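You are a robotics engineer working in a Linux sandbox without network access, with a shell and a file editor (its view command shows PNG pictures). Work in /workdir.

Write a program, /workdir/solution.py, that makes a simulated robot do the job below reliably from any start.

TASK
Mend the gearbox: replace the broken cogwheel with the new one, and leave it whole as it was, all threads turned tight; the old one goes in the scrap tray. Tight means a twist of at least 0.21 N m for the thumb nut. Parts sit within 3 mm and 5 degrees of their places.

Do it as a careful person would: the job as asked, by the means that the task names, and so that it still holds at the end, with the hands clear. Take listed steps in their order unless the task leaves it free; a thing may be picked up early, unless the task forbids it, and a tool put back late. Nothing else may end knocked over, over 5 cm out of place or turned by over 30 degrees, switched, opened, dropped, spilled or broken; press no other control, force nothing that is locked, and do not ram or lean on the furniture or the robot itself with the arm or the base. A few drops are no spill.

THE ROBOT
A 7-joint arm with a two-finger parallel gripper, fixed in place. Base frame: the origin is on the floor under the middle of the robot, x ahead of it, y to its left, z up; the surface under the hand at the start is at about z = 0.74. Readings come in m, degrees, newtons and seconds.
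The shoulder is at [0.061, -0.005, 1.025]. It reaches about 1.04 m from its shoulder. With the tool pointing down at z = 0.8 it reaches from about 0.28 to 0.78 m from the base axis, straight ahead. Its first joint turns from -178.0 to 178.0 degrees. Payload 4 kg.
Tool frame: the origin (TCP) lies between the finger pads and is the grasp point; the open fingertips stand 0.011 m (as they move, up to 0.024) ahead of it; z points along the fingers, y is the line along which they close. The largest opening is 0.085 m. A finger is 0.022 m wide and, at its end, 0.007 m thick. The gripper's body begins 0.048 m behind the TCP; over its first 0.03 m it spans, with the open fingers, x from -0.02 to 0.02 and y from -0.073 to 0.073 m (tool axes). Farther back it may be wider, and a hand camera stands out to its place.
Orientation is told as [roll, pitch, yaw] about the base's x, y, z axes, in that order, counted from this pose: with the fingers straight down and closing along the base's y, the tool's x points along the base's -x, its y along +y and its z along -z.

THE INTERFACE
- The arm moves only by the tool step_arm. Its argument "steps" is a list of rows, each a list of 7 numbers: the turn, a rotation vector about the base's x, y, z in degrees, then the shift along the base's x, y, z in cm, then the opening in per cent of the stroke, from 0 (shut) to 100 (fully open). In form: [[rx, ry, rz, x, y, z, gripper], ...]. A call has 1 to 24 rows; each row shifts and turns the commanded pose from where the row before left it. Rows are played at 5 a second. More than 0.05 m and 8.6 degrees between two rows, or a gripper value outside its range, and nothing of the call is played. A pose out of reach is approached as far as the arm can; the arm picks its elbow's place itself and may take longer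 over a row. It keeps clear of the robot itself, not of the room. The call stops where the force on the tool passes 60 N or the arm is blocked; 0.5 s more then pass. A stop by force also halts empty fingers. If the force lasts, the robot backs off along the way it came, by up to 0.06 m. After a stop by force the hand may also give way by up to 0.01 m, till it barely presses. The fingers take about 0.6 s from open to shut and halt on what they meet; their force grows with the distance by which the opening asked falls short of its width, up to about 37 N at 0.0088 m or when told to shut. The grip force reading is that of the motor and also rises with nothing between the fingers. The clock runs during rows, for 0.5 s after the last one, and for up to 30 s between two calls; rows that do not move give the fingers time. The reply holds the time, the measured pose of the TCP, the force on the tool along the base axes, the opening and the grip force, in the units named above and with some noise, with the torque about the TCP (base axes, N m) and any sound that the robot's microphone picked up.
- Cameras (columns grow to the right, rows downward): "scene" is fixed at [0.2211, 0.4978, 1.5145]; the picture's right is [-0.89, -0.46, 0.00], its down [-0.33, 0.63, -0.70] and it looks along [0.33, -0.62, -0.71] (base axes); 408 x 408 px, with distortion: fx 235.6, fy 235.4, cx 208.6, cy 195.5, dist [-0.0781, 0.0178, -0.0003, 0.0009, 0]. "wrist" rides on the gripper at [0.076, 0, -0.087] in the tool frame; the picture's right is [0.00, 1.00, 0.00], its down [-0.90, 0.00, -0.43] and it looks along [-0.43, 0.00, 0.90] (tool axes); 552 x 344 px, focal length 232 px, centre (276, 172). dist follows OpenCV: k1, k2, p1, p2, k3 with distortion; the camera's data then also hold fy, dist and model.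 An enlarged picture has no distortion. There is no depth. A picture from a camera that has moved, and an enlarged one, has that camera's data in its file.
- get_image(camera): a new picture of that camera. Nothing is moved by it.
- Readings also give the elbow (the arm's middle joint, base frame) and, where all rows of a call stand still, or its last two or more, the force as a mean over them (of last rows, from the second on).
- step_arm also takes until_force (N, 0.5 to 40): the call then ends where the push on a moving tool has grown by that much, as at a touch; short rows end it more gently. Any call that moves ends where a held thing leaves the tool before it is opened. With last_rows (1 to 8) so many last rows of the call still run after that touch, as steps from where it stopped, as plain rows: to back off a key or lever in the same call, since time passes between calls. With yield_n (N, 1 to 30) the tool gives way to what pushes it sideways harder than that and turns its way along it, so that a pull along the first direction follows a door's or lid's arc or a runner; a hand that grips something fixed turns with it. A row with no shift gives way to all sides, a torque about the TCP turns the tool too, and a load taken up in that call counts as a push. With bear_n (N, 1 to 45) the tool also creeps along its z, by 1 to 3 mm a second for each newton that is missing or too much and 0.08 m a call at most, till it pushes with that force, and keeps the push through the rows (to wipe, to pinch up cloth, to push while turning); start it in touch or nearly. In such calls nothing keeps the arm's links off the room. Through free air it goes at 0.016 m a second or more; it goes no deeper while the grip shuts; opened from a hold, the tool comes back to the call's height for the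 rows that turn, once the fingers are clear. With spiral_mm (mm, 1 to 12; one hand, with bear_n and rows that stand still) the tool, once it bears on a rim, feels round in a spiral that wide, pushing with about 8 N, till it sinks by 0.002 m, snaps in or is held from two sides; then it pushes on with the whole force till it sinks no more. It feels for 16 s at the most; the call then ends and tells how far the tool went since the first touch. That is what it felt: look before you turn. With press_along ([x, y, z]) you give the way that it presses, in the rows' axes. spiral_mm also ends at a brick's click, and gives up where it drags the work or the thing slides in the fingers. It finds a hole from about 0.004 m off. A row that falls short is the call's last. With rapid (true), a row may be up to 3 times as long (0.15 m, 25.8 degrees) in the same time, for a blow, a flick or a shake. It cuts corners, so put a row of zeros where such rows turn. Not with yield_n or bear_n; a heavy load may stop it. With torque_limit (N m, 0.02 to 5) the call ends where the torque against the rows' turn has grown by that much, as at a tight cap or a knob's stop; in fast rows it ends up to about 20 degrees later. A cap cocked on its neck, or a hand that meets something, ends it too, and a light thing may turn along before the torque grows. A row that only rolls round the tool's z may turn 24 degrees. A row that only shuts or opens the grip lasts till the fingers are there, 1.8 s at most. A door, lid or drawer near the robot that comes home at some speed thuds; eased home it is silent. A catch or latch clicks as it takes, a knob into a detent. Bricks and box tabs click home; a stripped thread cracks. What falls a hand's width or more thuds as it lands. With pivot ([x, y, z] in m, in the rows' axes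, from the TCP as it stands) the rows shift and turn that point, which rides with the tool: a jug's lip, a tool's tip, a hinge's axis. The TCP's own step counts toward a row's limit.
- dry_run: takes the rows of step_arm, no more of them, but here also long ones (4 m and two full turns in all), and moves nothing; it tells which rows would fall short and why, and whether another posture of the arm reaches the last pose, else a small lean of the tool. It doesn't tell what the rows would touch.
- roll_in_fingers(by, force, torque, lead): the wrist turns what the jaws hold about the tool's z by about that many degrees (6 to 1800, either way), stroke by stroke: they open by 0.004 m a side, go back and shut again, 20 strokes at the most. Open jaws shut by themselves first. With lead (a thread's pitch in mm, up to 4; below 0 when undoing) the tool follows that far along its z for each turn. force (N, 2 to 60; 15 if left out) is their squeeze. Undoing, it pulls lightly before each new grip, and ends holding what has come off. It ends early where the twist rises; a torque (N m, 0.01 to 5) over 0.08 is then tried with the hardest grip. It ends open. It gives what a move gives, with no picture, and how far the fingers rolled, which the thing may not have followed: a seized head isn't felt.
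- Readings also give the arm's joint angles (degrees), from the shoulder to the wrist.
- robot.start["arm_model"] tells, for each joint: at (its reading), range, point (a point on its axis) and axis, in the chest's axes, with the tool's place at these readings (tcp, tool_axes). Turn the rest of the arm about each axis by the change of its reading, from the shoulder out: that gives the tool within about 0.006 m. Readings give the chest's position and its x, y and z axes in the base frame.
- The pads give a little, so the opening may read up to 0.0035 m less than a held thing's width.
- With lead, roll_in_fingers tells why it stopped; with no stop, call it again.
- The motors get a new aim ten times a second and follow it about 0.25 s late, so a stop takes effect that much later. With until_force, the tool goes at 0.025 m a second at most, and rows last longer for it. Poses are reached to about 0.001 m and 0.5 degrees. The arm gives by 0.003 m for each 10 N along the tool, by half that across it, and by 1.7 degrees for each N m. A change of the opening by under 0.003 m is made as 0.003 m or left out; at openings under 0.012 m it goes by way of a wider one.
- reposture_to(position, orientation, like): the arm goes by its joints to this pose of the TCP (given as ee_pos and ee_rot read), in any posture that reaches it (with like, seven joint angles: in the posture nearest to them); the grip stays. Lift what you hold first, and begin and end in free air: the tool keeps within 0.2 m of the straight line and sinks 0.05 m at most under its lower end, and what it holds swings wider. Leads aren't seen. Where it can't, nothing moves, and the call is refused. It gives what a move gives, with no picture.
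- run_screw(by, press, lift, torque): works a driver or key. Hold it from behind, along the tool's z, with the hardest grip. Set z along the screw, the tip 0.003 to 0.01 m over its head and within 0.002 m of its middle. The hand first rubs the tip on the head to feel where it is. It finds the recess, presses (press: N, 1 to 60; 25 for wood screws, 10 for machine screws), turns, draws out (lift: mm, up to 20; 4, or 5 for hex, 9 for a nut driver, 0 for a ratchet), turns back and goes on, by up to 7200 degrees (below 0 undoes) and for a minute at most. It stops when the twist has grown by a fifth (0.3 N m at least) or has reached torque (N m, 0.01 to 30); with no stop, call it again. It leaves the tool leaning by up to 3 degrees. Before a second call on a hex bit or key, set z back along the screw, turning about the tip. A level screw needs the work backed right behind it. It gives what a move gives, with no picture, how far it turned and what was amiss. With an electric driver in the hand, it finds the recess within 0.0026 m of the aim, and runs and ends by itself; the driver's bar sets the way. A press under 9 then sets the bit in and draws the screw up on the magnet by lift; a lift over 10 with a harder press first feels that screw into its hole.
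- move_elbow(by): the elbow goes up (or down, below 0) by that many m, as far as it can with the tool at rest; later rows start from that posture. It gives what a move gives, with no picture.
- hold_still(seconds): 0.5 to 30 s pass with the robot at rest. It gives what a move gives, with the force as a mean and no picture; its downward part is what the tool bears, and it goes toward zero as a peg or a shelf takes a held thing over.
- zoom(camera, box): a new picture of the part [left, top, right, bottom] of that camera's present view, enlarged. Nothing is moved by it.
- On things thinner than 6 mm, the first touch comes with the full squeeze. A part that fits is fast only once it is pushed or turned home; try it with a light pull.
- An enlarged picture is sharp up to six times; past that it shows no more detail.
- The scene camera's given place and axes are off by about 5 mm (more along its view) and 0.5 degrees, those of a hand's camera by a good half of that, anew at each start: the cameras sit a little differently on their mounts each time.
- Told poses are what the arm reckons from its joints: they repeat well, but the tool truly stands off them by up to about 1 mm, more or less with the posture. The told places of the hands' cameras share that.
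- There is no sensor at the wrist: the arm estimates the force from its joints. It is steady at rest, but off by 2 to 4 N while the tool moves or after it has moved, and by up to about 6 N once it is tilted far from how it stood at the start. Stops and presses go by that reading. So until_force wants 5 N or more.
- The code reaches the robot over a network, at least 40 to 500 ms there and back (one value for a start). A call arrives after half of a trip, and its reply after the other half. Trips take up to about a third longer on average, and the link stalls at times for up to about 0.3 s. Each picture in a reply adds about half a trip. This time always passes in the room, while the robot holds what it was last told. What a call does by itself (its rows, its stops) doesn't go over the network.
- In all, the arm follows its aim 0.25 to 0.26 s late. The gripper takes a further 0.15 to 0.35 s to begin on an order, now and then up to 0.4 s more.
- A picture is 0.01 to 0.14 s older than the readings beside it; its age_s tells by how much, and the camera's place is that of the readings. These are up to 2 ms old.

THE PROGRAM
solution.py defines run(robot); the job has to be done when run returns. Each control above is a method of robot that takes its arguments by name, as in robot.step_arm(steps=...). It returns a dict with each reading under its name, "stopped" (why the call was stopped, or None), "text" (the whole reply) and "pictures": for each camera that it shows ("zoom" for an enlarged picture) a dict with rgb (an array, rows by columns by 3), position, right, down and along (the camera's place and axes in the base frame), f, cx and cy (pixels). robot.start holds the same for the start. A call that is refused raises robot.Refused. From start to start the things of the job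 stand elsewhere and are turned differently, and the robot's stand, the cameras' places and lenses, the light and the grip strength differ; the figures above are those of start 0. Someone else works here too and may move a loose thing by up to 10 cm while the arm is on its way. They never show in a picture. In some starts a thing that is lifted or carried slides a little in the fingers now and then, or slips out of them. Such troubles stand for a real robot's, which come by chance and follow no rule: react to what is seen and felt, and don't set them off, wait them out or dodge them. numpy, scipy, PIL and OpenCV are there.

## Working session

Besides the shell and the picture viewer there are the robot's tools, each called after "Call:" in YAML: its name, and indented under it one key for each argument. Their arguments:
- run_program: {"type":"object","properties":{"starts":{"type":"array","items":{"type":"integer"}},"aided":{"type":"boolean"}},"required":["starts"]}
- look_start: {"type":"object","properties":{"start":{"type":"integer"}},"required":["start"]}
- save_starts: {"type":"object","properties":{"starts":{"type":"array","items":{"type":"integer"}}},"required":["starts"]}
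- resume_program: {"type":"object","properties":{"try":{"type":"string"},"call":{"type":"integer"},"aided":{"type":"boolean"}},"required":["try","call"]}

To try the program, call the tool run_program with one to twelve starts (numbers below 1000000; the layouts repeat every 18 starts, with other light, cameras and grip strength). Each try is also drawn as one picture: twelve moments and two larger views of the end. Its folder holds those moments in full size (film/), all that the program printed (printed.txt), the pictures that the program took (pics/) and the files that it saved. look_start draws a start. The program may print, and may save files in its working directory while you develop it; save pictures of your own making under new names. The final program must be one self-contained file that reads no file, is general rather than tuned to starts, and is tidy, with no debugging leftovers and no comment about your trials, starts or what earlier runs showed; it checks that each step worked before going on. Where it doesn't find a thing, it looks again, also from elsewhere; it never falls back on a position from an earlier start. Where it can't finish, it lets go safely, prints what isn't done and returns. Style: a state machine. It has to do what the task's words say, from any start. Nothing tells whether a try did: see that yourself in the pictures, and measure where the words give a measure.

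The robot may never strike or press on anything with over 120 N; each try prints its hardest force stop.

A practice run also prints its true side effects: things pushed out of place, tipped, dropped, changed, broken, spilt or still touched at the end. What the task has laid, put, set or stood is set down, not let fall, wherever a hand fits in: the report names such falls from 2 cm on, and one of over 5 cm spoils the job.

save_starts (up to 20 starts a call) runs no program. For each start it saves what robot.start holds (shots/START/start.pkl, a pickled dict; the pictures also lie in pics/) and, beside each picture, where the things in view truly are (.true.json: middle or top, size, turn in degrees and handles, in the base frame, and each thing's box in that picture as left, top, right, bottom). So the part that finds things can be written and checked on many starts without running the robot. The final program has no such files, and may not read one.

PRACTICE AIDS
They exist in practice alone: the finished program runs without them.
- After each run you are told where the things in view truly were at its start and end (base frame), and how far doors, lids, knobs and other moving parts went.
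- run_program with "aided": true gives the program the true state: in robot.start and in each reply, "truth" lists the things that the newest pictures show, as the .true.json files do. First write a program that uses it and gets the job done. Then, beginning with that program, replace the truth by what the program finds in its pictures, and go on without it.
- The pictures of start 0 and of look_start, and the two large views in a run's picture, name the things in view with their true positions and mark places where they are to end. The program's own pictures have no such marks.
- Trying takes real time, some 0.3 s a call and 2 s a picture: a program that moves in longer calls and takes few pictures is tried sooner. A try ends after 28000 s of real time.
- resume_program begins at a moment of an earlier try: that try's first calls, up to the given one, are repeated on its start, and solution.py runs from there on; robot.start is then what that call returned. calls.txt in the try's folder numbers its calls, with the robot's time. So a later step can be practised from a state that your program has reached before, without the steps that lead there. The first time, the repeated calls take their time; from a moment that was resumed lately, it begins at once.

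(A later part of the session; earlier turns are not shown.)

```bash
    def possible_places(self):
        """Where a missing part may be: near its last place first, and then all over the table."""
        part, hand, white = self.part, self.hand, self.bench.white
        last = part.lies.at if part.lies else self.seat(part).at
        twins = [other.lies.at for other in self.parts if other.shape is part.shape and other is not part and other.lies]
        near = [(np.clip(last[0], 0.45, 0.65), last[1] + dy) for dy in (0.0, -0.1)]
        for places in (near[:1], near[1:], SURVEY, SURVEY_AGAIN):
            views = []
            for place in places:
                hand.opening = 100.0
                hand.travel(place, -90.0, TABLE + 0.24)
                views.append(hand.look())
            found = sightings(views, part.shape, white)
            yield from [pose for pose in found if all(np.linalg.norm(pose.at - at) > 0.02 for at in twins)][:2]

    def search(self):
        if self.leads is None:
            self.again(None)
            self.leads = self.possible_places()
        lead = next(self.leads, None)
        if lead is None:
            raise Stuck(f'the {self.part.name} was not found')
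        self.part.lies, self.part.seated = lead, False
        return self.approach

    def grasp(self):
        """Comes down to just over the part, looks again, feels the rest of the way and closes."""
        part, hand = self.part, self.hand
        pose = self.seat(part) if part.seated else part.lies
        yaw, tip = self.grasp_yaw(pose), tip_ahead(part.width * MM)
        tilt = hand.lean(pose.at + (part.grip + (part.entry + 3 if part.seated else 10)) * MM * UP)
        pinch = tip - 6 * MM
        tcp = ((part.grip + 0.2 * np.linalg.norm(tilt)) * MM - pinch) * UP + pinch * tilted(tilt) @ UP
        over = max(part.shape.height, part.entry * MM * part.seated) + tip + 5 * MM
        hand.settle(pose.at + at_height(tcp, over), yaw, tilt)
        seen = self.see(pose, 0.008)
        if seen is None:
            hand.shift(0.04)
            return self.again(self.approach if part.seated else self.search)
        self.leads = None
        if part.seated:
            part.trim[:] = ((seen.at - self.gearbox.point(part.along)) @ self.gearbox.axes)[:2] / MM
        else:
            part.lies = seen
        hand.settle(seen.at + at_height(tcp, over), self.grasp_yaw(seen), tilt)
        if not hand.feel_down(seen.at[2] + tcp[2]):
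            hand.jaws(0)
            if abs(hand.width - part.width * MM) < 3 * MM:
                hand.holding = hand.width
                self.hold = (seen.at - hand.tcp) @ hand.axes, hand.axes.T @ seen.axes
                return (self.unscrew if part.shape is NUT else self.pull) if part.seated else self.lift
            hand.jaws((part.width + 20) * MM)
        hand.shift(0.04)
        return self.again(self.approach)

    def unscrew(self):
        hand = self.hand
        end, top = hand.easy_yaw(hand.aim) + SWING, hand.aim[2] + self.part.entry * MM
        for _ in range(16):
            stroke = end - hand.yaw
            hand.roll(stroke, min(PITCH * stroke / 360, top - hand.aim[2]))
            if hand.tug():
                return self.pull
            hand.jaws(0.036)
            hand.roll(-2 * SWING)
            self.close_on_nut()
        raise Stuck('a thumb nut does not come off')

    def close_on_nut(self):
        self.hand.jaws(0)
        self.hand.holding = self.part.width * MM

    def pull(self):
        """Draws the part straight up off its pin, stub or stud."""
        part, hand = self.part, self.hand
        part.seated, part.lies = False, self.seat(part)
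        if not hand.move(at_height(hand.aim, part.lies.at[2] + (part.grip + part.entry + 12) * MM), tilt=hand.tilt,
                         pace=0.005):
            part.seated = True
            hand.move(at_height(hand.aim, part.lies.at[2] + part.grip * MM), tilt=hand.tilt, until_force=8)
            hand.jaws((part.width + 20) * MM)
            return self.again(self.approach)
        return self.lift

    def lift(self):
        self.hand.move(at_height(self.hand.aim, max(self.hand.aim[2], CARRY + self.part.grip * MM)), tilt=self.hand.tilt,
                       pace=0.025)
        return self.deliver

    def recover(self):
        """The part has slipped out: it is looked for below the hand."""
        self.part.lies, self.part.seated = Pose(at_height(self.hand.tcp, TABLE), self.gearbox.yaw), False
        self.hand.jaws(0.085)
        self.leads = None
        return self.search

    # Carrying a part and putting it down

    @property
    def foot(self):
        return self.hand.tcp + attitude(self.hand.reading) @ self.hold[0]

    def check_hold(self):
        """Measures how the part sits in the fingers. Tells whether it could be made out."""
        shape, hand = self.part.shape, self.hand
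        view = hand.look(self.foot + 0.6 * shape.height * UP, shape.radius + 0.012)
        pinch = tip_ahead(hand.width) - 6 * MM
        for swivel in (0, 10, -10, 20, -20, 30, -30):
            pivot = turn([0, swivel, 0])
            origin, axes = pinch * UP + pivot @ (self.hold[0] - pinch * UP), pivot @ self.hold[1]
            pose = locate(view.within(view.tcp + view.tool @ origin, view.tool @ axes), shape, np.zeros(3), 0.012,
                          self.bench.white, 0.0, loose=4.0)
            if pose:
                self.hold = origin + axes @ pose.at, axes @ pose.axes
                return True
        return False

    def pose_for(self, foot, yaw, part_yaw=None, top=None):
        """The tool's place, yaw and tilt that hold the part level with its foot at `foot`."""
        offset, axes = self.hold
        if part_yaw is not None:
            yaw += nearest(part_yaw - heading((tool_axes(yaw, (0, 0)) @ axes)[:, 0]), 180, 0)
        tilt = -tilt_of(tool_axes(yaw, (0, 0)) @ axes[:, 2])
        if np.linalg.norm(tilt) < 1.0:
            tilt = np.zeros(2)
        for _ in range(2):
            tilt = self.hand.lean(at_height(foot, foot[2] if top is None else top) - tool_axes(yaw, tilt) @ offset, tilt)
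        return foot - tool_axes(yaw, tilt) @ offset, yaw, tilt

    def carry(self, point, yaw):
        self.hand.travel(point, yaw, CARRY - (self.hand.axes @ self.hold[0])[2])

    def lower_onto(self, place, yaw, part_yaw=None):
        """Feels the part down onto a surface. Tells whether it met nothing else on the way."""
        over = place + 0.043 * UP
        self.hand.settle(*self.pose_for(over, yaw, part_yaw))
        skew = np.sin(np.radians(np.linalg.norm(tilt_of(self.hand.axes @ self.hold[1][:, 2]))))
        touched = self.hand.feel_down(self.hand.aim[2] - 0.052, 6.0)
        return touched and self.foot[2] - place[2] < 0.007 + skew * self.part.shape.radius

    def let_go(self):
        hand = self.hand
        hand.jaws((self.part.width + 16) * MM)
        hand.move(at_height(hand.aim, max(hand.aim[2] + 0.03, TABLE + 0.11)), tilt=hand.tilt, rest=1)

    def set_down(self):
        """Stands the part on a free spot of the table."""
        part = self.part
        while True:
            spot = self.spots.get(part) or self.free_spot(part)
            yaw = self.grasp_yaw(spot)
            self.carry(spot.at, yaw)
            self.check_hold()
            if self.lower_onto(spot.at, yaw):
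                break
            self.again(None)
            self.blocked.append(spot.at)
            self.spots.pop(part, None)
        part.lies = Pose(at_height(self.foot, TABLE), heading((self.hand.axes @ self.hold[1])[:, 0]))
        self.let_go()

    def park(self):
        self.set_down()
        seen = self.see(self.part.lies, 0.018)
        if seen is None:
            return self.search
        self.part.lies = seen
        return self.finish_move

    def regrip(self):
        self.spots.pop(self.part, None)
        self.set_down()
        return self.again(self.approach)

    def finish_move(self):
        self.moves.pop(0)
        return self.next_move

    def find_tray(self, height):
        """Looks at the tray from its side, so that the hand doesn't hide it."""
        def leads():
            yield self.tray
            yield from sightings([self.hand.look()], TRAY, self.bench.white)[:1]
            yield from sightings(self.overview(SURVEY[::-1]), TRAY, self.bench.white)[:2]

        for lead in leads():
            yaw = self.hand.easy_yaw(lead.at)
            self.hand.travel(lead.at + 0.075 * spin(yaw)[:, 0], yaw, height)
            view = self.hand.look()
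            tray = locate(view, TRAY, lead.at, 0.035, self.bench.white)
            if tray:
                self.tray = tray
                return view
        raise Stuck('the scrap tray was not found')

    def in_tray(self, view):
        pose = locate(view, OLD_COG, self.tray.at + TRAY_FLOOR * UP, 0.03, self.bench.white)
        self.old.lies = pose or self.old.lies
        return pose is not None

    def scrap(self):
        self.find_tray(CARRY + self.part.grip * MM)
        yaw = self.hand.yaw
        floor = self.tray.at + TRAY_FLOOR * UP
        self.check_hold()
        self.carry(floor, yaw)
        if not self.lower_onto(floor, yaw):
            return self.again(self.scrap)
        self.part.lies = Pose(at_height(self.foot, TABLE))
        self.let_go()
        return self.finish_move if self.in_tray(self.find_tray(TRAVEL)) else self.again(self.approach)

    # Fitting a part

    def insert(self):
        """Holds the part over its pin or stud, looks how it is held, and feels it down."""
        part, hand = self.part, self.hand
        self.carry(self.seat(part).at, self.work_yaw())
        if not self.gearbox_stands(hand.look()):
            return self.again(self.insert)
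        seat = self.seat(part)
        over = seat.at + (part.entry + 5) * MM * UP
        for nudge in NUDGES:
            if not self.check_hold() or not self.hold_is_fit():
                return self.regrip
            hand.settle(*self.pose_for(over + seat.axes @ [*nudge, 0] * MM, self.work_yaw(),
                                       seat.yaw if part.shape is BAR else None))
            gap = self.sink(seat)
            if part.shape is NUT and gap < part.entry + 0.8:
                return self.screw
            if part.shape is WHEEL and gap < 4:
                return self.press
            if gap < 1.8:
                return self.release
            hand.move(hand.aim + (over[2] - self.foot[2]) * UP, tilt=hand.tilt, pace=0.01, rest=1)
        return self.regrip

    def hold_is_fit(self):
        offset, axes = self.hold
        skew = np.degrees(np.arccos(min(1.0, -axes[2, 2])))
        aside, out = (2.5, 3) if self.part.shape is NUT else (7, 5)
        return skew < 5 and abs(offset[0]) < aside * MM and abs(offset[2] / MM - self.part.grip) < out

    def sink(self, seat):
        """Feels the part down, turning it by thirds of a tooth where teeth meet. Tells how many mm it stays short."""
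        part, hand = self.part, self.hand
        line = hand.aim
        for _ in range(6):
            hand.feel_down(hand.tcp[2] - (self.foot[2] - seat.at[2]) - 0.006, 8.0)
            gap = (self.foot[2] - seat.at[2]) / MM
            if not 1.8 <= gap < part.mesh + 2.5 or not part.mesh:
                break
            hand.move(at_height(line, hand.tcp[2] + 2.5 * MM), tilt=hand.tilt)
            axis = hand.aim + hand.axes @ self.hold[0]
            step = spin(0.3 * part.shape.period)
            line = axis + step @ (hand.aim - axis)
            hand.move(line, hand.yaw + 0.3 * part.shape.period, (step @ [*hand.tilt, 0])[:2])
        return gap

    def screw(self):
        """Starts the nut on its thread, tries it with a tug, and runs it down."""
        part, hand = self.part, self.hand
        seat = self.seat(part)
        middle, tilt = hand.easy_yaw(seat.at), hand.lean(seat.at + (part.grip + part.entry + 2) * MM * UP)
        height = hand.tcp[2]
        for push in (1.5, 2.5, 3.5):
            hand.move(at_height(hand.aim, height + 2 * MM), tilt=hand.tilt)
            hand.roll(middle + SWING - hand.yaw)
            hand.move(at_height(hand.aim, height - push * MM), tilt=hand.tilt)
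            hand.roll(-2 * SWING, -PITCH * 2 * SWING / 360)
            hand.shift(push * MM)
            if not hand.tug():
                break
        else:
            hand.shift(0.01)
            return self.regrip
        part.seated, part.lies = True, None
        home = seat.at + (part.grip + 0.5) * MM * UP + 0.018 * (tilted(tilt) @ UP - UP)
        left = part.entry * MM - PITCH * 2 * SWING / 360
        while left > 0:
            hand.jaws(0.036)
            hand.move(home + left * UP, tilt=tilt)
            hand.roll(middle + SWING - hand.yaw)
            self.close_on_nut()
            drop = min(left, PITCH * 2 * SWING / 360)
            hand.roll(-drop / PITCH * 360, -drop)
            left -= drop
        hand.jaws(0.036)
        hand.roll(middle - hand.yaw)
        return self.tighten

    def tighten(self):
        hand = self.hand
        for twist in TWISTS:
            place, yaw, tilt = hand.aim, hand.yaw, hand.tilt
            hand.reading = self.robot.roll_in_fingers(by=360, force=37, torque=twist, lead=PITCH / MM)
            tight = 'rose to the torque' in hand.reading['text']
            hand.resync(yaw)
            hand.jaws(0.04)
            if tight:
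                return self.release
            hand.move(place, yaw, tilt)
        raise Stuck('a thumb nut does not get tight')

    def press(self):
        """Pushes the hand wheel onto its stub until it snaps and stands a tug."""
        hand = self.hand
        height = hand.tcp[2]
        for push in (13, 17, 21):
            hand.move(at_height(hand.aim, height - push * MM), tilt=hand.tilt, pace=0.003, rest=1)
            hand.move(at_height(hand.aim, hand.tcp[2]), tilt=hand.tilt, rest=1)
            if not hand.tug():
                return self.release
        hand.shift(0.02)
        return self.regrip

    def release(self):
        """Lets go of the fitted part and looks whether it sits in its place."""
        part = self.part
        part.seated, part.lies = True, None
        self.let_go()
        self.hand.travel(self.seat(part).at, self.work_yaw())
        seat = self.seat(part)
        seen = self.see(seat, 0.006)
        if seen and np.linalg.norm(seen.at - seat.at) < 2 * MM:
            return self.finish_move
        return self.search

    # The end

    def inspect(self):
        """A last look at the tray and at the gearbox."""
        if not self.in_tray(self.find_tray(TABLE + 0.16)):
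            self.moves.append((self.old, self.scrap))
            return self.next_move
        self.hand.opening = 100.0
        self.hand.travel(self.gearbox.at, nearest(self.work_yaw() + 90, 180, self.hand.yaw), TABLE + 0.18)
        whole = fit([self.hand.look()], WHOLE_GEARBOX, self.gearbox, [3, 3, 0, 0, 0, 1]).score > 0.55
        print('The gearbox is mended.' if whole else 'All parts are fitted, but the gearbox does not look whole.')
        return self.withdraw

    def give_up(self, why):
        print(f'Not finished: {why}.')
        for part, deliver in self.moves:
            print(f'Not done: {deliver.__name__} the {part.name}.')
        try:
            if self.hand.holding and not self.part.seated:
                self.tries = 0
                self.set_down()
            self.hand.jaws(max(self.hand.width, 0.06))
            self.withdraw()
        except (Dropped, Stuck, self.robot.Refused):
            print('The hand could not be withdrawn.')

    def withdraw(self):
        self.hand.travel([0.45, 0.0], height=TABLE + 0.26)


NUDGES = [(0, 0), (0, 0), (1.2, 0), (-1.2, 0), (0, 1.2), (0, -1.2)]


def run(robot):
    Job(robot).run()
E
cat > debug_tail.py <<'E'


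import pickle as _pk, time as _time, traceback as _tb
_LOG=open('log.txt','w'); _PICS=[]
def _log(*a): print(*a,file=_LOG,flush=True)
def _r(x,k=1): return np.round(np.asarray(x,float),k).tolist()
def _extra(r):
    std=('t:','ee_','wrist_f','ft_','width','gripper_f','joint','elbow','chest','taken','mean force')
    return [l[:90].replace('the force on the tool changed by as much as was asked; the commanded pose now lies','TOUCH')[:90] for l in r['text'].split('\n') if not l.startswith(std)] or ''
class _Spy:
    def __init__(s,r): s._r=r; s.n=0; s.truth=r.start.get('truth'); s.job=None
    def __getattr__(s,k):
        f=getattr(s._r,k)
        if k in ('start','Refused'): return f
        def g(**kw):
            s.n+=1; r=f(**kw)
            if r.get('pictures'):
                s.truth=r.get('truth'); h=s.job.hand
                _PICS.append(dict(n=s.n,kind=k,reading={q:h.reading[q] for q in ('ee_pos','ee_rot','width','t')},mount=h.mount.copy(),truth=s.truth,hold=s.job.hold,part=s.job.part and s.job.part.name,state=getattr(s.job,'_st',''),white=s.job.bench and s.job.bench.white))
                p=s.job.part
                _log('    #%d %s'%(s.n,k),[(t['centre'],t['yaw'],t['tilt']) for t in s.truth or [] if p and 'centre' in t and t['name']==p.name.replace('new ','')])
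            else:
                h=s.job.hand
                _log('    #%d %s'%(s.n,len(kw['steps']) if k=='step_arm' else k),r['t'],r['ee_pos'],'e',_r((np.array(r['ee_pos'])-h.aim)*1000),r['ee_rot'],'F',_r(r['wrist_force'],0),'w',r['width'],r['gripper_force'],'j',_r([r['joint angles'][i] for i in (2,3,6)],0),_extra(r))
            return r
        return g
_locate=locate
def locate(view,shape,near,radius,white,yaw=None,loose=0.0):
    p=_locate(view,replace(shape,least=0.0),near,radius,white,yaw,loose)
    _log('      locate',p and (_r(p.at,4),'d',_r((p.at-near)*1000),'yaw',round(p.yaw,1),'tilt',_r(p.tilt),'s',round(p.score,2)))
    return p if p and p.score>shape.least else None
_sightings=sightings
def sightings(*a,**k):
    r=_sightings(*a,**k); _log('      sightings',[(_r(p.at,3),round(float(p.score),2)) for p in r[:4]]); return r
def _wrap(name):
    f=getattr(Job,name)
    def g(self,*a):
        self._st=name; _log('==',name,self.part and self.part.name,self.hand.reading['t'],'call',self.robot.n,*a); r=f(self,*a)
        if name=='calibrate': _log('   gearbox',_r(self.gearbox.at,4),round(self.gearbox.yaw,2),round(self.gearbox.score,2),'mount',_r(self.hand.mount,2))
        if name=='plan': _log('   spots',[(p.name,_r(s.at[:2],3),round(s.yaw)) for p,s in self.spots.items()])
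        return r
    g.__name__=name; setattr(Job,name,g)
for _n in 'survey calibrate plan approach search grasp unscrew pull lift recover park regrip scrap insert screw tighten press release inspect give_up'.split(): _wrap(_n)
_ch=Job.check_hold
def _check(self):
    r=_ch(self); _log('      hold',r,_r(self.hold[0]*1000),_r(np.degrees(self.hold[1][:2,2]))); return r
Job.check_hold=_check
def run(robot):
    spy=_Spy(robot); job=spy.job=Job(spy)
    try: job.run()
    finally: _pk.dump(_PICS,open('pics.pkl','wb'))
E
cat > build.py <<'E'
import sys,glob
s=''.join(open(f).read() for f in sorted(glob.glob('/workdir/src/[a-z]_*.py')))
if 'final' not in sys.argv:
    s+=open('/workdir/debug_tail.py').read()
    for f in sys.argv[1:]: s+=open(f).read()
open('/workdir/solution.py','w').write(s); compile(s,'solution.py','exec'); print(len(s.split('\n')),'lines')
E
python3 build.py && python3 -c "import solution"
```

```text
1212 lines
```

Call:
run_program:
  starts: [0,3,11,17]
  aided: true

```text
start 0: the program ran to its end; ended at 797 s after 462 calls; force stops 0; side effects: none; picture: runs/017_start0/film.png
truly, at the start (base frame, m): gearbox base middle [0.534, 0.016, 0.777], turned -110.0 degrees; pinion gear middle [0.552, 0.065, 0.789], turned -110.0 degrees; cogwheel middle [0.624, 0.259, 0.758], turned 69.0 degrees; output gear middle [0.513, -0.041, 0.782], turned -110.0 degrees; bearing bar middle [0.534, 0.016, 0.801], turned -110.0 degrees; thumb nut middle [0.574, 0.124, 0.813], turned -110.0 degrees; thumb nut middle [0.495, -0.092, 0.813], turned -110.0 degrees; hand wheel middle [0.552, 0.065, 0.818], turned -110.0 degrees; broken cogwheel middle [0.532, 0.008, 0.777], turned -110.0 degrees; scrap tray top [0.658, -0.22, 0.744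], turned -90.0 degrees; scrap tray middle [0.658, -0.22, 0.755], turned -90.0 degrees
truly, at the end (base frame, m): gearbox base middle [0.534, 0.016, 0.777], turned -110.0 degrees; pinion gear middle [0.552, 0.065, 0.789], turned -109.0 degrees; cogwheel middle [0.532, 0.008, 0.777], turned 69.0 degrees; output gear middle [0.513, -0.041, 0.782], turned -110.0 degrees; bearing bar middle [0.535, 0.017, 0.801], turned -110.0 degrees; thumb nut middle [0.574, 0.124, 0.813], turned -127.0 degrees; thumb nut middle [0.495, -0.092, 0.813], turned -156.0 degrees; hand wheel middle [0.552, 0.065, 0.818], turned -109.0 degrees; broken cogwheel middle [0.661, -0.222, 0.762], turned 159.0 degrees; scrap tray middle [0.658, -0.22, 0.755], turned -90.0 degrees
The gearbox is mended.

start 3: the program ran to its end; ended at 914 s after 488 calls; force stops 0; side effects: none; picture: runs/017_start3/film.png
truly, at the start (base frame, m): gearbox base middle [0.704, 0.166, 0.777], turned -107.0 degrees; pinion gear middle [0.72, 0.216, 0.789], turned -107.0 degrees; cogwheel middle [0.531, 0.411, 0.758], turned 87.0 degrees; output gear middle [0.686, 0.107, 0.782], turned -107.0 degrees; bearing bar middle [0.704, 0.166, 0.801], turned -107.0 degrees; thumb nut middle [0.738, 0.276, 0.813], turned -107.0 degrees; thumb nut middle [0.67, 0.056, 0.813], turned -107.0 degrees; hand wheel middle [0.72, 0.216, 0.818], turned -107.0 degrees; broken cogwheel middle [0.702, 0.158, 0.777], turned -107.0 degrees; scrap tray top [0.708, -0.17, 0.744], turned -90.0 degrees; scrap tray middle [0.708, -0.17, 0.755], turned -90.0 degrees; yellow plug middle [0.565, -0.33, 0.747], turned -90.0 degrees
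truly, at the end (base frame, m): gearbox base middle [0.704, 0.166, 0.777], turned -107.0 degrees; pinion gear middle [0.719, 0.216, 0.789], turned -105.0 degrees; cogwheel middle [0.701, 0.158, 0.777], turned 82.0 degrees; output gear middle [0.685, 0.108, 0.782], turned -99.0 degrees; bearing bar middle [0.703, 0.167, 0.801], turned -107.0 degrees; thumb nut middle [0.738, 0.276, 0.813], turned 176.0 degrees; thumb nut middle [0.669, 0.056, 0.813], turned -147.0 degrees; hand wheel middle [0.719, 0.216, 0.818], turned -107.0 degrees; broken cogwheel middle [0.719, -0.169, 0.762], turned 165.0 degrees; scrap tray top [0.708, -0.17, 0.744], turned -90.0 degrees; scrap tray middle [0.708, -0.17, 0.755], turned -90.0 degrees; yellow plug middle [0.565, -0.33, 0.747], turned -90.0 degrees
The gearbox is mended.

start 11: the program ran to its end; ended at 925 s after 480 calls; force stops 0; side effects: none; picture: runs/017_start11/film.png
truly, at the start (base frame, m): gearbox base middle [0.631, 0.057, 0.777], turned -99.0 degrees; pinion gear middle [0.639, 0.109, 0.789], turned -99.0 degrees; cogwheel middle [0.695, 0.377, 0.758], turned 66.0 degrees; output gear middle [0.622, -0.003, 0.782], turned -99.0 degrees; bearing bar middle [0.631, 0.057, 0.801], turned -99.0 degrees; thumb nut middle [0.648, 0.171, 0.813], turned -99.0 degrees; thumb nut middle [0.613, -0.056, 0.813], turned -99.0 degrees; hand wheel middle [0.639, 0.109, 0.818], turned -99.0 degrees; broken cogwheel middle [0.63, 0.049, 0.777], turned -99.0 degrees; scrap tray top [0.708, -0.22, 0.744], turned -90.0 degrees; yellow plug middle [0.565, -0.38, 0.747], turned -90.0 degrees; scrap tray middle [0.708, -0.22, 0.755], turned -90.0 degrees; red plug middle [0.564, -0.43, 0.747], turned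 -90.0 degrees
truly, at the end (base frame, m): gearbox base middle [0.631, 0.058, 0.777], turned -99.0 degrees; pinion gear middle [0.639, 0.109, 0.789], turned -102.0 degrees; cogwheel middle [0.63, 0.049, 0.777], turned 72.0 degrees; output gear middle [0.622, -0.003, 0.782], turned -95.0 degrees; bearing bar middle [0.631, 0.058, 0.801], turned -99.0 degrees; thumb nut middle [0.648, 0.171, 0.813], turned -137.0 degrees; thumb nut middle [0.613, -0.056, 0.813], turned 152.0 degrees; hand wheel middle [0.639, 0.109, 0.818], turned -99.0 degrees; broken cogwheel middle [0.721, -0.222, 0.762], turned 161.0 degrees; scrap tray top [0.708, -0.22, 0.744], turned -90.0 degrees; scrap tray middle [0.708, -0.22, 0.755], turned -90.0 degrees
The gearbox is mended.

start 17: the program ran to its end; ended at 88 s after 48 calls; force stops 0; side effects: none; picture: runs/017_start17/film.png
truly, at the start (base frame, m): gearbox base middle [0.684, 0.027, 0.777], turned -75.0 degrees; pinion gear middle [0.67, 0.078, 0.789], turned -75.0 degrees; cogwheel middle [0.652, 0.314, 0.758], turned 14.0 degrees; output gear middle [0.699, -0.032, 0.782], turned -75.0 degrees; bearing bar middle [0.684, 0.027, 0.801], turned -75.0 degrees; thumb nut middle [0.654, 0.139, 0.813], turned -75.0 degrees; thumb nut middle [0.713, -0.084, 0.813], turned -75.0 degrees; hand wheel middle [0.67, 0.078, 0.818], turned -75.0 degrees; broken cogwheel middle [0.686, 0.019, 0.777], turned -75.0 degrees; scrap tray top [0.808, -0.22, 0.744], turned -90.0 degrees
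truly, at the end (base frame, m): gearbox base middle [0.684, 0.027, 0.777], turned -75.0 degrees; pinion gear middle [0.67, 0.078, 0.789], turned -75.0 degrees; cogwheel middle [0.652, 0.314, 0.758], turned 14.0 degrees; output gear middle [0.699, -0.032, 0.782], turned -75.0 degrees; bearing bar middle [0.684, 0.027, 0.801], turned -75.0 degrees; thumb nut middle [0.654, 0.139, 0.813], turned -75.0 degrees; thumb nut middle [0.713, -0.084, 0.813], turned -75.0 degrees; hand wheel middle [0.67, 0.078, 0.818], turned -75.0 degrees; broken cogwheel middle [0.686, 0.019, 0.777], turned -75.0 degrees; scrap tray top [0.808, -0.22, 0.744], turned -90.0 degrees
Not finished: the gearbox was not found.
Not done: park the hand wheel.
Not done: park the thumb nut.
Not done: park the thumb nut.
Not done: park the bearing bar.
Not done: park the output gear.
Not done: scrap the broken cogwheel.
Not done: insert the new cogwheel.
Not done: insert the output gear.
Not done: insert the bearing bar.
Not done: insert the thumb nut.
Not done: insert the thumb nut.
Not done: insert the hand wheel.
```

```bash
cd /workdir && grep -v "#" runs/017_start17/log.txt | cut -c1-250; grep -v "^    #" runs/017_start0/log.txt | cut -c1-150 | sed 's/^ *//' | tr '\n' '|' | sed 's/|==/\n==/g' | cut -c1-420
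```

```text
== survey None 0.0 call 0
== calibrate None 19.3 call 12
      sightings [([0.68, 0.036, 0.74], 0.34)]
      sightings [([0.68, 0.032, 0.74], 0.38), ([0.66, 0.128, 0.74], 0.1)]
== give_up None 81.8 call 45 the gearbox was not found
== survey None 0.0 call 0
== calibrate None 19.3 call 9|sightings [([0.532, 0.024, 0.74], 0.31), ([0.84, -0.028, 0.74], 0.1), ([0.832, -0.12, 0.74], 0.08)]|gearbox [0.5347, 0.0166, 0.74] 250.17 0.89 mount [-3.64, 2.21, 3.39, -0.16, -0.04, -0.06]
== plan None 29.9 call 15|sightings [([0.657, -0.221, 0.74], 0.57)]|sightings [([0.624, 0.259, 0.74], 0.74)]|spots [('bearing bar', [0.472, 0.218], 250), ('output gear', [0.664, -0.046], 250), ('hand wheel', [0.692, 0.05], 250), ('thumb nut', [0.688, 0.162
== approach hand wheel 29.9 call 15
== grasp hand wheel 40.0 call 18|locate ([0.5527, 0.0656, 0.81], 'd', [0.3, -0.1, 0.0], 'yaw', 0.0, 'tilt', [0.0, 0.0], 's', 0.91)
== pull hand wheel 46.9 call 24
== lift hand wheel 48.5 call 25
== park hand wheel 49.4 call 26|locate ([0.0001, -0.0002, 0.0004], 'd', [0.1, -0.2, 0.4], 'yaw', 0.0, 'tilt', [-0.3, 0.2], 's', 0.86)|hold True [-0.4, 0.0, 24.2] [0.4, 0.1]|locate ([0.6926, 0.0501, 0.74], 'd', [0.1, -0.2, 0.0], 'yaw', 0.0, 'tilt', [0.0, 0.0], 's', 0.9)
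== approach thumb nut 59.2 call 34
== grasp thumb nut 62.5 call 37|locate ([0.5738, 0.1249, 0.806], 'd', [0.1, 0.1, 0.0], 'yaw', 0.0, 'tilt', [0.0, 0.0], 's', 0.99)
== unscrew thumb nut 68.3 call 42
== pull thumb nut 169.2 call 86
== lift thumb nut 170.3 call 87
== park thumb nut 171.1 call 88|locate ([-0.0001, -0.0002, -0.0015], 'd', [-0.1, -0.2, -1.5], 'yaw', 0.0, 'tilt', [1.1, -0.2], 's', 1.0)|hold True [0.4, 0.1, 27.2] [-1.1, 0.1]|locate ([0.6886, 0.1618, 0.74], 'd', [-0.0, -0.1, 0.0], 'yaw', 0.0, 'tilt', [0.0, 0.0], 's', 1.0)
== approach thumb nut 183.9 call 97
== grasp thumb nut 188.0 call 100|locate ([0.4957, -0.0912, 0.806], 'd', [0.0, 0.3, 0.0], 'yaw', 0.0, 'tilt', [0.0, 0.0], 's', 0.99)
== unscrew thumb nut 194.0 call 105
== pull thumb nut 293.1 call 149
== lift thumb nut 294.1 call 150
== park thumb nut 295.0 call 151|locate ([0.0002, 0.0013, -0.0011], 'd', [0.2, 1.3, -1.1], 'yaw', 0.0, 'tilt', [1.2, 0.0], 's', 0.89)|hold True [0.9, 0.1, 27.2] [-1.1, 0.4]|locate ([0.445, -0.1934, 0.74], 'd', [0.5, 0.9, 0.0], 'yaw', 0.0, 'tilt', [0.0, 0.0], 's', 1.0)
== approach bearing bar 311.6 call 161
== grasp bearing bar 319.2 call 165|locate ([0.5349, 0.0163, 0.796], 'd', [0.2, -0.3, 0.0], 'yaw', 250.1, 'tilt', [0.0, 0.0], 's', 0.92)
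== pull bearing bar 327.8 call 172
== lift bearing bar 330.1 call 173
== park bearing bar 330.9 call 174|locate ([0.0003, -0.0009, -0.0001], 'd', [0.3, -0.9, -0.1], 'yaw', -0.2, 'tilt', [-0.3, 0.1], 's', 0.75)|hold True [0.1, -0.2, 25.4] [-0.1, 0.3]|locate ([0.473, 0.2183, 0.74], 'd', [0.6, -0.1, 0.0], 'yaw', -109.8, 'tilt', [0.0, 0.0], 's', 0.86)
== approach output gear 342.1 call 183
== grasp output gear 346.9 call 187|locate ([0.5137, -0.0414, 0.77], 'd', [-0.2, -0.5, 0.0], 'yaw', -0.5, 'tilt', [0.0, 0.0], 's', 0.92)
== pull output gear 353.7 call 193
== lift output gear 356.3 call 194
== park output gear 357.2 call 195|locate ([-0.0002, -0.0005, -0.0003], 'd', [-0.2, -0.5, -0.3], 'yaw', 0.1, 'tilt', [-0.4, 0.1], 's', 0.87)|hold True [0.4, -0.0, 37.3] [0.4, -0.0]|locate ([0.6656, -0.0461, 0.74], 'd', [0.5, 0.2, 0.0], 'yaw', -0.4, 'tilt', [0.0, 0.0], 's', 0.94)
== approach broken cogwheel 368.2 call 204
== grasp broken cogwheel 372.5 call 208|locate ([0.5319, 0.0085, 0.758], 'd', [0.1, -0.2, 0.0], 'yaw', 8.2, 'tilt', [0.0, 0.0], 's', 0.84)
== pull broken cogwheel 379.3 call 214
== lift broken cogwheel 382.4 call 215
== scrap broken cogwheel 383.2 call 216|locate ([0.6604, -0.2215, 0.74], 'd', [3.4, -0.4, 0.0], 'yaw', 89.0, 'tilt', [0.0, 0.0], 's', 0.53)|locate ([-0.0003, -0.0007, -0.0005], 'd', [-0.3, -0.7, -0.5], 'yaw', -0.2, 'tilt', [-0.3, 0.2], 's', 0.85)|hold True [-0.3, 0.0, 51.6] [0.3, 0.1]|locate ([0.6569, -0.2214, 0.74], 'd', [-3.5, 0.0, 0.0], 'yaw', 89.4, 'tilt', [0.0, 0.0], 's', 0.56)|locate ([0.6611, -0.2213, 0.744], 
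== approach new cogwheel 399.5 call 229|locate ([0.6246, 0.2593, 0.74], 'd', [0.6, 0.7, 0.0], 'yaw', 7.0, 'tilt', [0.0, 0.0], 's', 0.94)
== grasp new cogwheel 405.2 call 233|locate ([0.6244, 0.2591, 0.74], 'd', [-0.2, -0.1, 0.0], 'yaw', 7.0, 'tilt', [0.0, 0.0], 's', 0.93)
== lift new cogwheel 410.9 call 238
== insert new cogwheel 412.4 call 239|locate ([-0.001, 0.0002, -0.0002], 'd', [-1.0, 0.2, -0.2], 'yaw', -0.1, 'tilt', [-0.1, 0.5], 's', 0.91)|hold True [-0.0, -0.2, 50.5] [0.4, 0.4]
== release new cogwheel 420.6 call 245|locate ([0.5318, 0.0084, 0.758], 'd', [-0.1, -0.1, 0.0], 'yaw', 7.1, 'tilt', [0.0, 0.0], 's', 0.92)
== approach output gear 424.8 call 250|locate ([0.6651, -0.0459, 0.74], 'd', [-0.5, 0.2, 0.0], 'yaw', -0.7, 'tilt', [0.0, 0.0], 's', 0.96)
== grasp output gear 426.7 call 252|locate ([0.6656, -0.0458, 0.74], 'd', [0.6, 0.1, 0.0], 'yaw', -0.3, 'tilt', [0.0, 0.0], 's', 0.89)
== lift output gear 432.4 call 257
== insert output gear 433.8 call 258|locate ([-0.0008, -0.0007, -0.0004], 'd', [-0.8, -0.7, -0.4], 'yaw', -0.2, 'tilt', [-0.7, -0.0], 's', 0.88)|hold True [-0.8, 0.1, 37.1] [0.7, -0.3]
== release output gear 441.0 call 264|locate ([0.5138, -0.0411, 0.77], 'd', [0.1, 0.3, 0.0], 'yaw', 12.2, 'tilt', [0.0, 0.0], 's', 0.91)
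== approach bearing bar 446.3 call 270|locate ([0.473, 0.2182, 0.74], 'd', [-0.0, -0.2, 0.0], 'yaw', -109.9, 'tilt', [0.0, 0.0], 's', 0.82)
== grasp bearing bar 448.8 call 272|locate ([0.4732, 0.2184, 0.74], 'd', [0.2, 0.2, 0.0], 'yaw', -109.9, 'tilt', [0.0, 0.0], 's', 0.87)
== lift bearing bar 456.2 call 278
== insert bearing bar 457.7 call 279|locate ([0.0005, 0.0002, -0.0006], 'd', [0.5, 0.2, -0.6], 'yaw', 0.0, 'tilt', [0.3, -0.3], 's', 0.88)|hold True [-0.8, 0.1, 25.3] [0.3, -0.3]
== release bearing bar 464.8 call 285|locate ([0.535, 0.0168, 0.796], 'd', [0.1, 0.5, 0.0], 'yaw', 250.1, 'tilt', [0.0, 0.0], 's', 0.89)
== approach thumb nut 469.0 call 290|locate ([0.6885, 0.1615, 0.74], 'd', [-0.0, -0.3, 0.0], 'yaw', 0.0, 'tilt', [0.0, 0.0], 's', 1.0)
== grasp thumb nut 473.0 call 293|locate ([0.6888, 0.1617, 0.74], 'd', [0.3, 0.3, 0.0], 'yaw', 0.0, 'tilt', [0.0, 0.0], 's', 1.0)
== lift thumb nut 481.0 call 299
== insert thumb nut 482.6 call 300|locate ([-0.0005, -0.0002, 0.0003], 'd', [-0.5, -0.2, 0.3], 'yaw', 0.0, 'tilt', [0.0, 0.5], 's', 1.0)|hold True [0.1, -0.1, 25.6] [0.1, 0.5]
== screw thumb nut 489.4 call 307
== tighten thumb nut 593.0 call 351
== release thumb nut 606.2 call 353|locate ([0.5745, 0.1247, 0.806], 'd', [0.6, -0.2, 0.0], 'yaw', 0.0, 'tilt', [0.0, 0.0], 's', 1.0)
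== approach thumb nut 611.8 call 358|locate ([0.445, -0.1936, 0.74], 'd', [-0.0, -0.1, 0.0], 'yaw', 0.0, 'tilt', [0.0, 0.0], 's', 0.98)
== grasp thumb nut 619.0 call 362|locate ([0.4448, -0.1935, 0.74], 'd', [-0.1, 0.1, 0.0], 'yaw', 0.0, 'tilt', [0.0, 0.0], 's', 0.8)
== lift thumb nut 625.2 call 367
== insert thumb nut 626.7 call 368|locate ([0.0006, -0.0004, -0.0], 'd', [0.6, -0.4, -0.0], 'yaw', 0.0, 'tilt', [-0.3, -0.6], 's', 1.0)|hold True [0.3, -0.2, 25.6] [-0.1, 0.7]
== screw thumb nut 637.7 call 376
== tighten thumb nut 738.1 call 420
== release thumb nut 751.1 call 422|locate ([0.4956, -0.0915, 0.806], 'd', [-0.1, -0.2, 0.0], 'yaw', 0.0, 'tilt', [0.0, 0.0], 's', 1.0)
== approach hand wheel 758.2 call 428|locate ([0.6929, 0.05, 0.74], 'd', [0.2, -0.1, 0.0], 'yaw', 0.0, 'tilt', [0.0, 0.0], 's', 0.9)
== grasp hand wheel 761.7 call 431|locate ([0.6928, 0.0501, 0.74], 'd', [-0.1, 0.1, 0.0], 'yaw', 0.0, 'tilt', [0.0, 0.0], 's', 0.92)
== lift hand wheel 767.8 call 436
== insert hand wheel 769.2 call 437|locate ([0.0002, 0.0002, 0.0005], 'd', [0.2, 0.2, 0.5], 'yaw', 0.0, 'tilt', [-0.1, 0.3], 's', 0.88)|hold True [0.7, -0.2, 23.8] [0.2, 0.2]
== press hand wheel 775.4 call 443
== release hand wheel 780.2 call 447|locate ([0.5531, 0.0654, 0.81], 'd', [0.4, -0.3, 0.0], 'yaw', 0.0, 'tilt', [0.0, 0.0], 's', 0.91)
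== inspect hand wheel 785.5 call 453|locate ([0.6571, -0.2214, 0.74], 'd', [0.2, 0.1, 0.0], 'yaw', 89.6, 'tilt', [0.0, 0.0], 's', 0.64)|locate ([0.6613, -0.2214, 0.744], 'd', [4.2, -0.0, 0.0], 'yaw', 7.6, 'tilt', [0.0, 0.0], 's', 0.84)|
```

```bash
cd /workdir && ls && wc -l src/*.py && cat src/a_head.py src/b_shapes.py
```

```text
build.py
collect.py
dbg.py
debug_tail.py
exp1.py
kin.py
lib0.py
lib1.py
log.txt
mont.py
mounts.pkl
pics
runs
sheet.py
shots
solution.py
src
start0
t1.py
t2.py
t3.py
t4.py
t5.py
t6.py
t7.py
util.py
v
vis0.py
   60 src/a_head.py
   83 src/b_shapes.py
  115 src/c_view.py
  121 src/d_fit.py
   44 src/e_bench.py
  151 src/f_hand.py
  586 src/g_job.py
 1160 total
from copy import copy
from dataclasses import dataclass, replace

import cv2
import numpy as np
from scipy import ndimage
from scipy.spatial.transform import Rotation

MM = 0.001
TABLE = 0.740
TRAVEL = TABLE + 0.132
UP = np.array([0.0, 0.0, 1.0])
DOWN = np.diag([-1.0, 1.0, -1.0])
CAMERA_IN_TOOL = np.array([0.0763, 0.0, -0.0865])
CAMERA_AXES = np.array([[0.0, 1.0, 0.0], [-0.9028, 0.0, -0.43], [-0.43, 0.0, 0.9028]])
MOUNT_SPREAD = np.array([3.0, 3.0, 4.0, 0.4, 0.4, 0.4])


def turn(vector):
    return Rotation.from_rotvec(vector, degrees=True).as_matrix()


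def spin(yaw):
    return turn([0.0, 0.0, yaw])


def tilted(tilt):
    return turn([tilt[0], tilt[1], 0.0])


def tool_axes(yaw, tilt):
    return tilted(tilt) @ spin(yaw) @ DOWN


def tilt_of(up):
    """The turn about a level axis, in degrees, that takes the vertical to `up`."""
    axis = np.array([-up[1], up[0]])
    size = np.linalg.norm(axis)
    return axis / max(size, 1e-9) * np.degrees(np.arctan2(size, up[2]))


def heading(vector):
    return np.degrees(np.arctan2(vector[1], vector[0]))


def nearest(angle, period, to):
    return angle + period * round((to - angle) / period)


def at_height(point, z):
    return np.array([point[0], point[1], z])


def attitude(reading):
    return Rotation.from_euler('xyz', reading['ee_rot'], degrees=True).as_matrix() @ DOWN


def tip_ahead(width):
    """How far the fingertips stand ahead of the TCP at this opening."""
    return np.sqrt(0.05706 ** 2 - (width / 2 - 0.005) ** 2) - 0.032


# Shapes are lists of edge points: x, y, z over the foot, outward normal, and the side on which the
# edge shows (ALWAYS, NEAR: where its wall faces the camera, FAR: where it faces away).
ALWAYS, NEAR, FAR = 0, 1, -1


def ring(radius, z, at=0.0, side=ALWAYS, count=40):
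    angle = np.arange(count) * 2 * np.pi / count
    c, s = np.cos(angle), np.sin(angle)
    return np.c_[(at + radius * c) * MM, radius * s * MM, np.full(count, z * MM), c, s, np.full(count, side)]


def rectangle(length, width, z, side=ALWAYS, corner=6.0):
    rows = []
    for sign in (1, -1):
        rows += [[x * MM, sign * width / 2 * MM, z * MM, 0, sign, side]
                 for x in np.linspace(corner - length / 2, length / 2 - corner, int(length / 6))]
        rows += [[sign * length / 2 * MM, y * MM, z * MM, sign, 0, side]
                 for y in np.linspace(corner - width / 2, width / 2 - corner, int(width / 4))]
    return np.array(rows)


def teeth(count, z):
    pitch = 1.25 * count
    tooth = [(pitch - 1.6, 1.78, 0.05), (pitch + 0.8, 1.15, 0.35)]
    rows = []
    for k in range(count):
        frame = spin(360 * k / count)[:2, :2]
        for radius, half, slope in tooth:
            rows += [[*(frame @ [radius * MM, sign * half * MM]), z * MM,
                      *(frame @ [slope, sign * np.sqrt(1 - slope ** 2)]), ALWAYS] for sign in (1, -1)]
        gap = spin(360 * (k + 0.5) / count)[:2, 0]
        rows.append([*(gap * (pitch - 3.03) * MM), z * MM, *gap, ALWAYS])
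    return np.array(rows)


def shifted(edges, along, up):
    return edges + [along * MM, 0, up * MM, 0, 0, 0]


def hub(z):
    return np.vstack([ring(10.65, z), ring(4.5, z, side=NEAR, count=24), ring(4.9, z, side=FAR, count=24)])


@dataclass(frozen=True, eq=False)
class Shape:
    """How a thing looks. `colour` bounds log(red/green), log(blue/green) and the brightness of its `face`."""
    edges: np.ndarray
    face: np.ndarray
    colour: tuple
    period: float
    cell: float
    faintest: float = 0.2
    least: float = 0.55

    @property
    def radius(self):
        return np.linalg.norm(self.edges[:, :2], axis=1).max()

    @property
    def height(self):
        return self.edges[:, 2].max()


GREY = (-0.09, 0.09, -0.1, 0.1, 0.3, 1.0)
YELLOW = (-0.05, 0.45, -2.5, -0.2, 0.1, 1.0)
PLATE = Shape(np.vstack([rectangle(275.2, 99.8, 18, FAR), rectangle(274.6, 99.2, 0, NEAR)]),
              rectangle(255, 86, 18), (-0.5, -0.05, -0.4, -0.01, 0.08, 0.65), 180, 4 * MM, 0.07, 0.4)
TRAY = Shape(np.vstack([rectangle(139.5, 124, 29, FAR, 10), rectangle(132, 116.5, 30, FAR, 10),
                        rectangle(135, 119.5, 30, NEAR, 10)]), ring(50, 4), YELLOW, 180, 3 * MM, 0.15, 0.35)
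BAR = Shape(np.vstack([rectangle(259.5, 31.9, 10), ring(9.65, 10, -52.2),
                       *(ring(5.15, 10, at, count=20) for at in (-115, 8.4, 61.2, 115))]),
            rectangle(240, 24, 10), (-0.2, 0.2, -0.25, 0.2, 0.2, 1.0), 360, 2 * MM)
NUT = Shape(np.vstack([ring(13.55, 15), ring(5.1, 15, count=20)]), ring(9, 15), YELLOW, 0, 1.2 * MM)
WHEEL = Shape(np.vstack([ring(21.35, 14.5, side=FAR), ring(19.9, 16, side=NEAR)]),
              np.vstack([ring(16, 16), ring(6, 16)]), (-0.2, 0.2, -0.2, 0.25, 0.0, 0.36), 0, 1.2 * MM)
OUTPUT_GEAR = Shape(np.vstack([teeth(28, 9.5), hub(25)]), ring(26, 9.5), (-0.9, 0.05, 0.17, 2.0, 0.05, 1.0),
                    360 / 28, 1.2 * MM)
NEW_COG = Shape(np.vstack([teeth(32, 9.5), hub(37)]), ring(31, 9.5), GREY, 360 / 32, 1.2 * MM)
OLD_COG = replace(NEW_COG, colour=(0.07, 0.45, -0.9, -0.12, 0.08, 0.8))
WHOLE_GEARBOX = np.vstack([PLATE.edges, shifted(BAR.edges[np.abs(BAR.edges[:, 0] - 0.02) < 0.06], 0, 56),
                           shifted(NUT.edges, -115, 66), shifted(NUT.edges, 115, 66), shifted(WHEEL.edges, -52.2, 70)])
```

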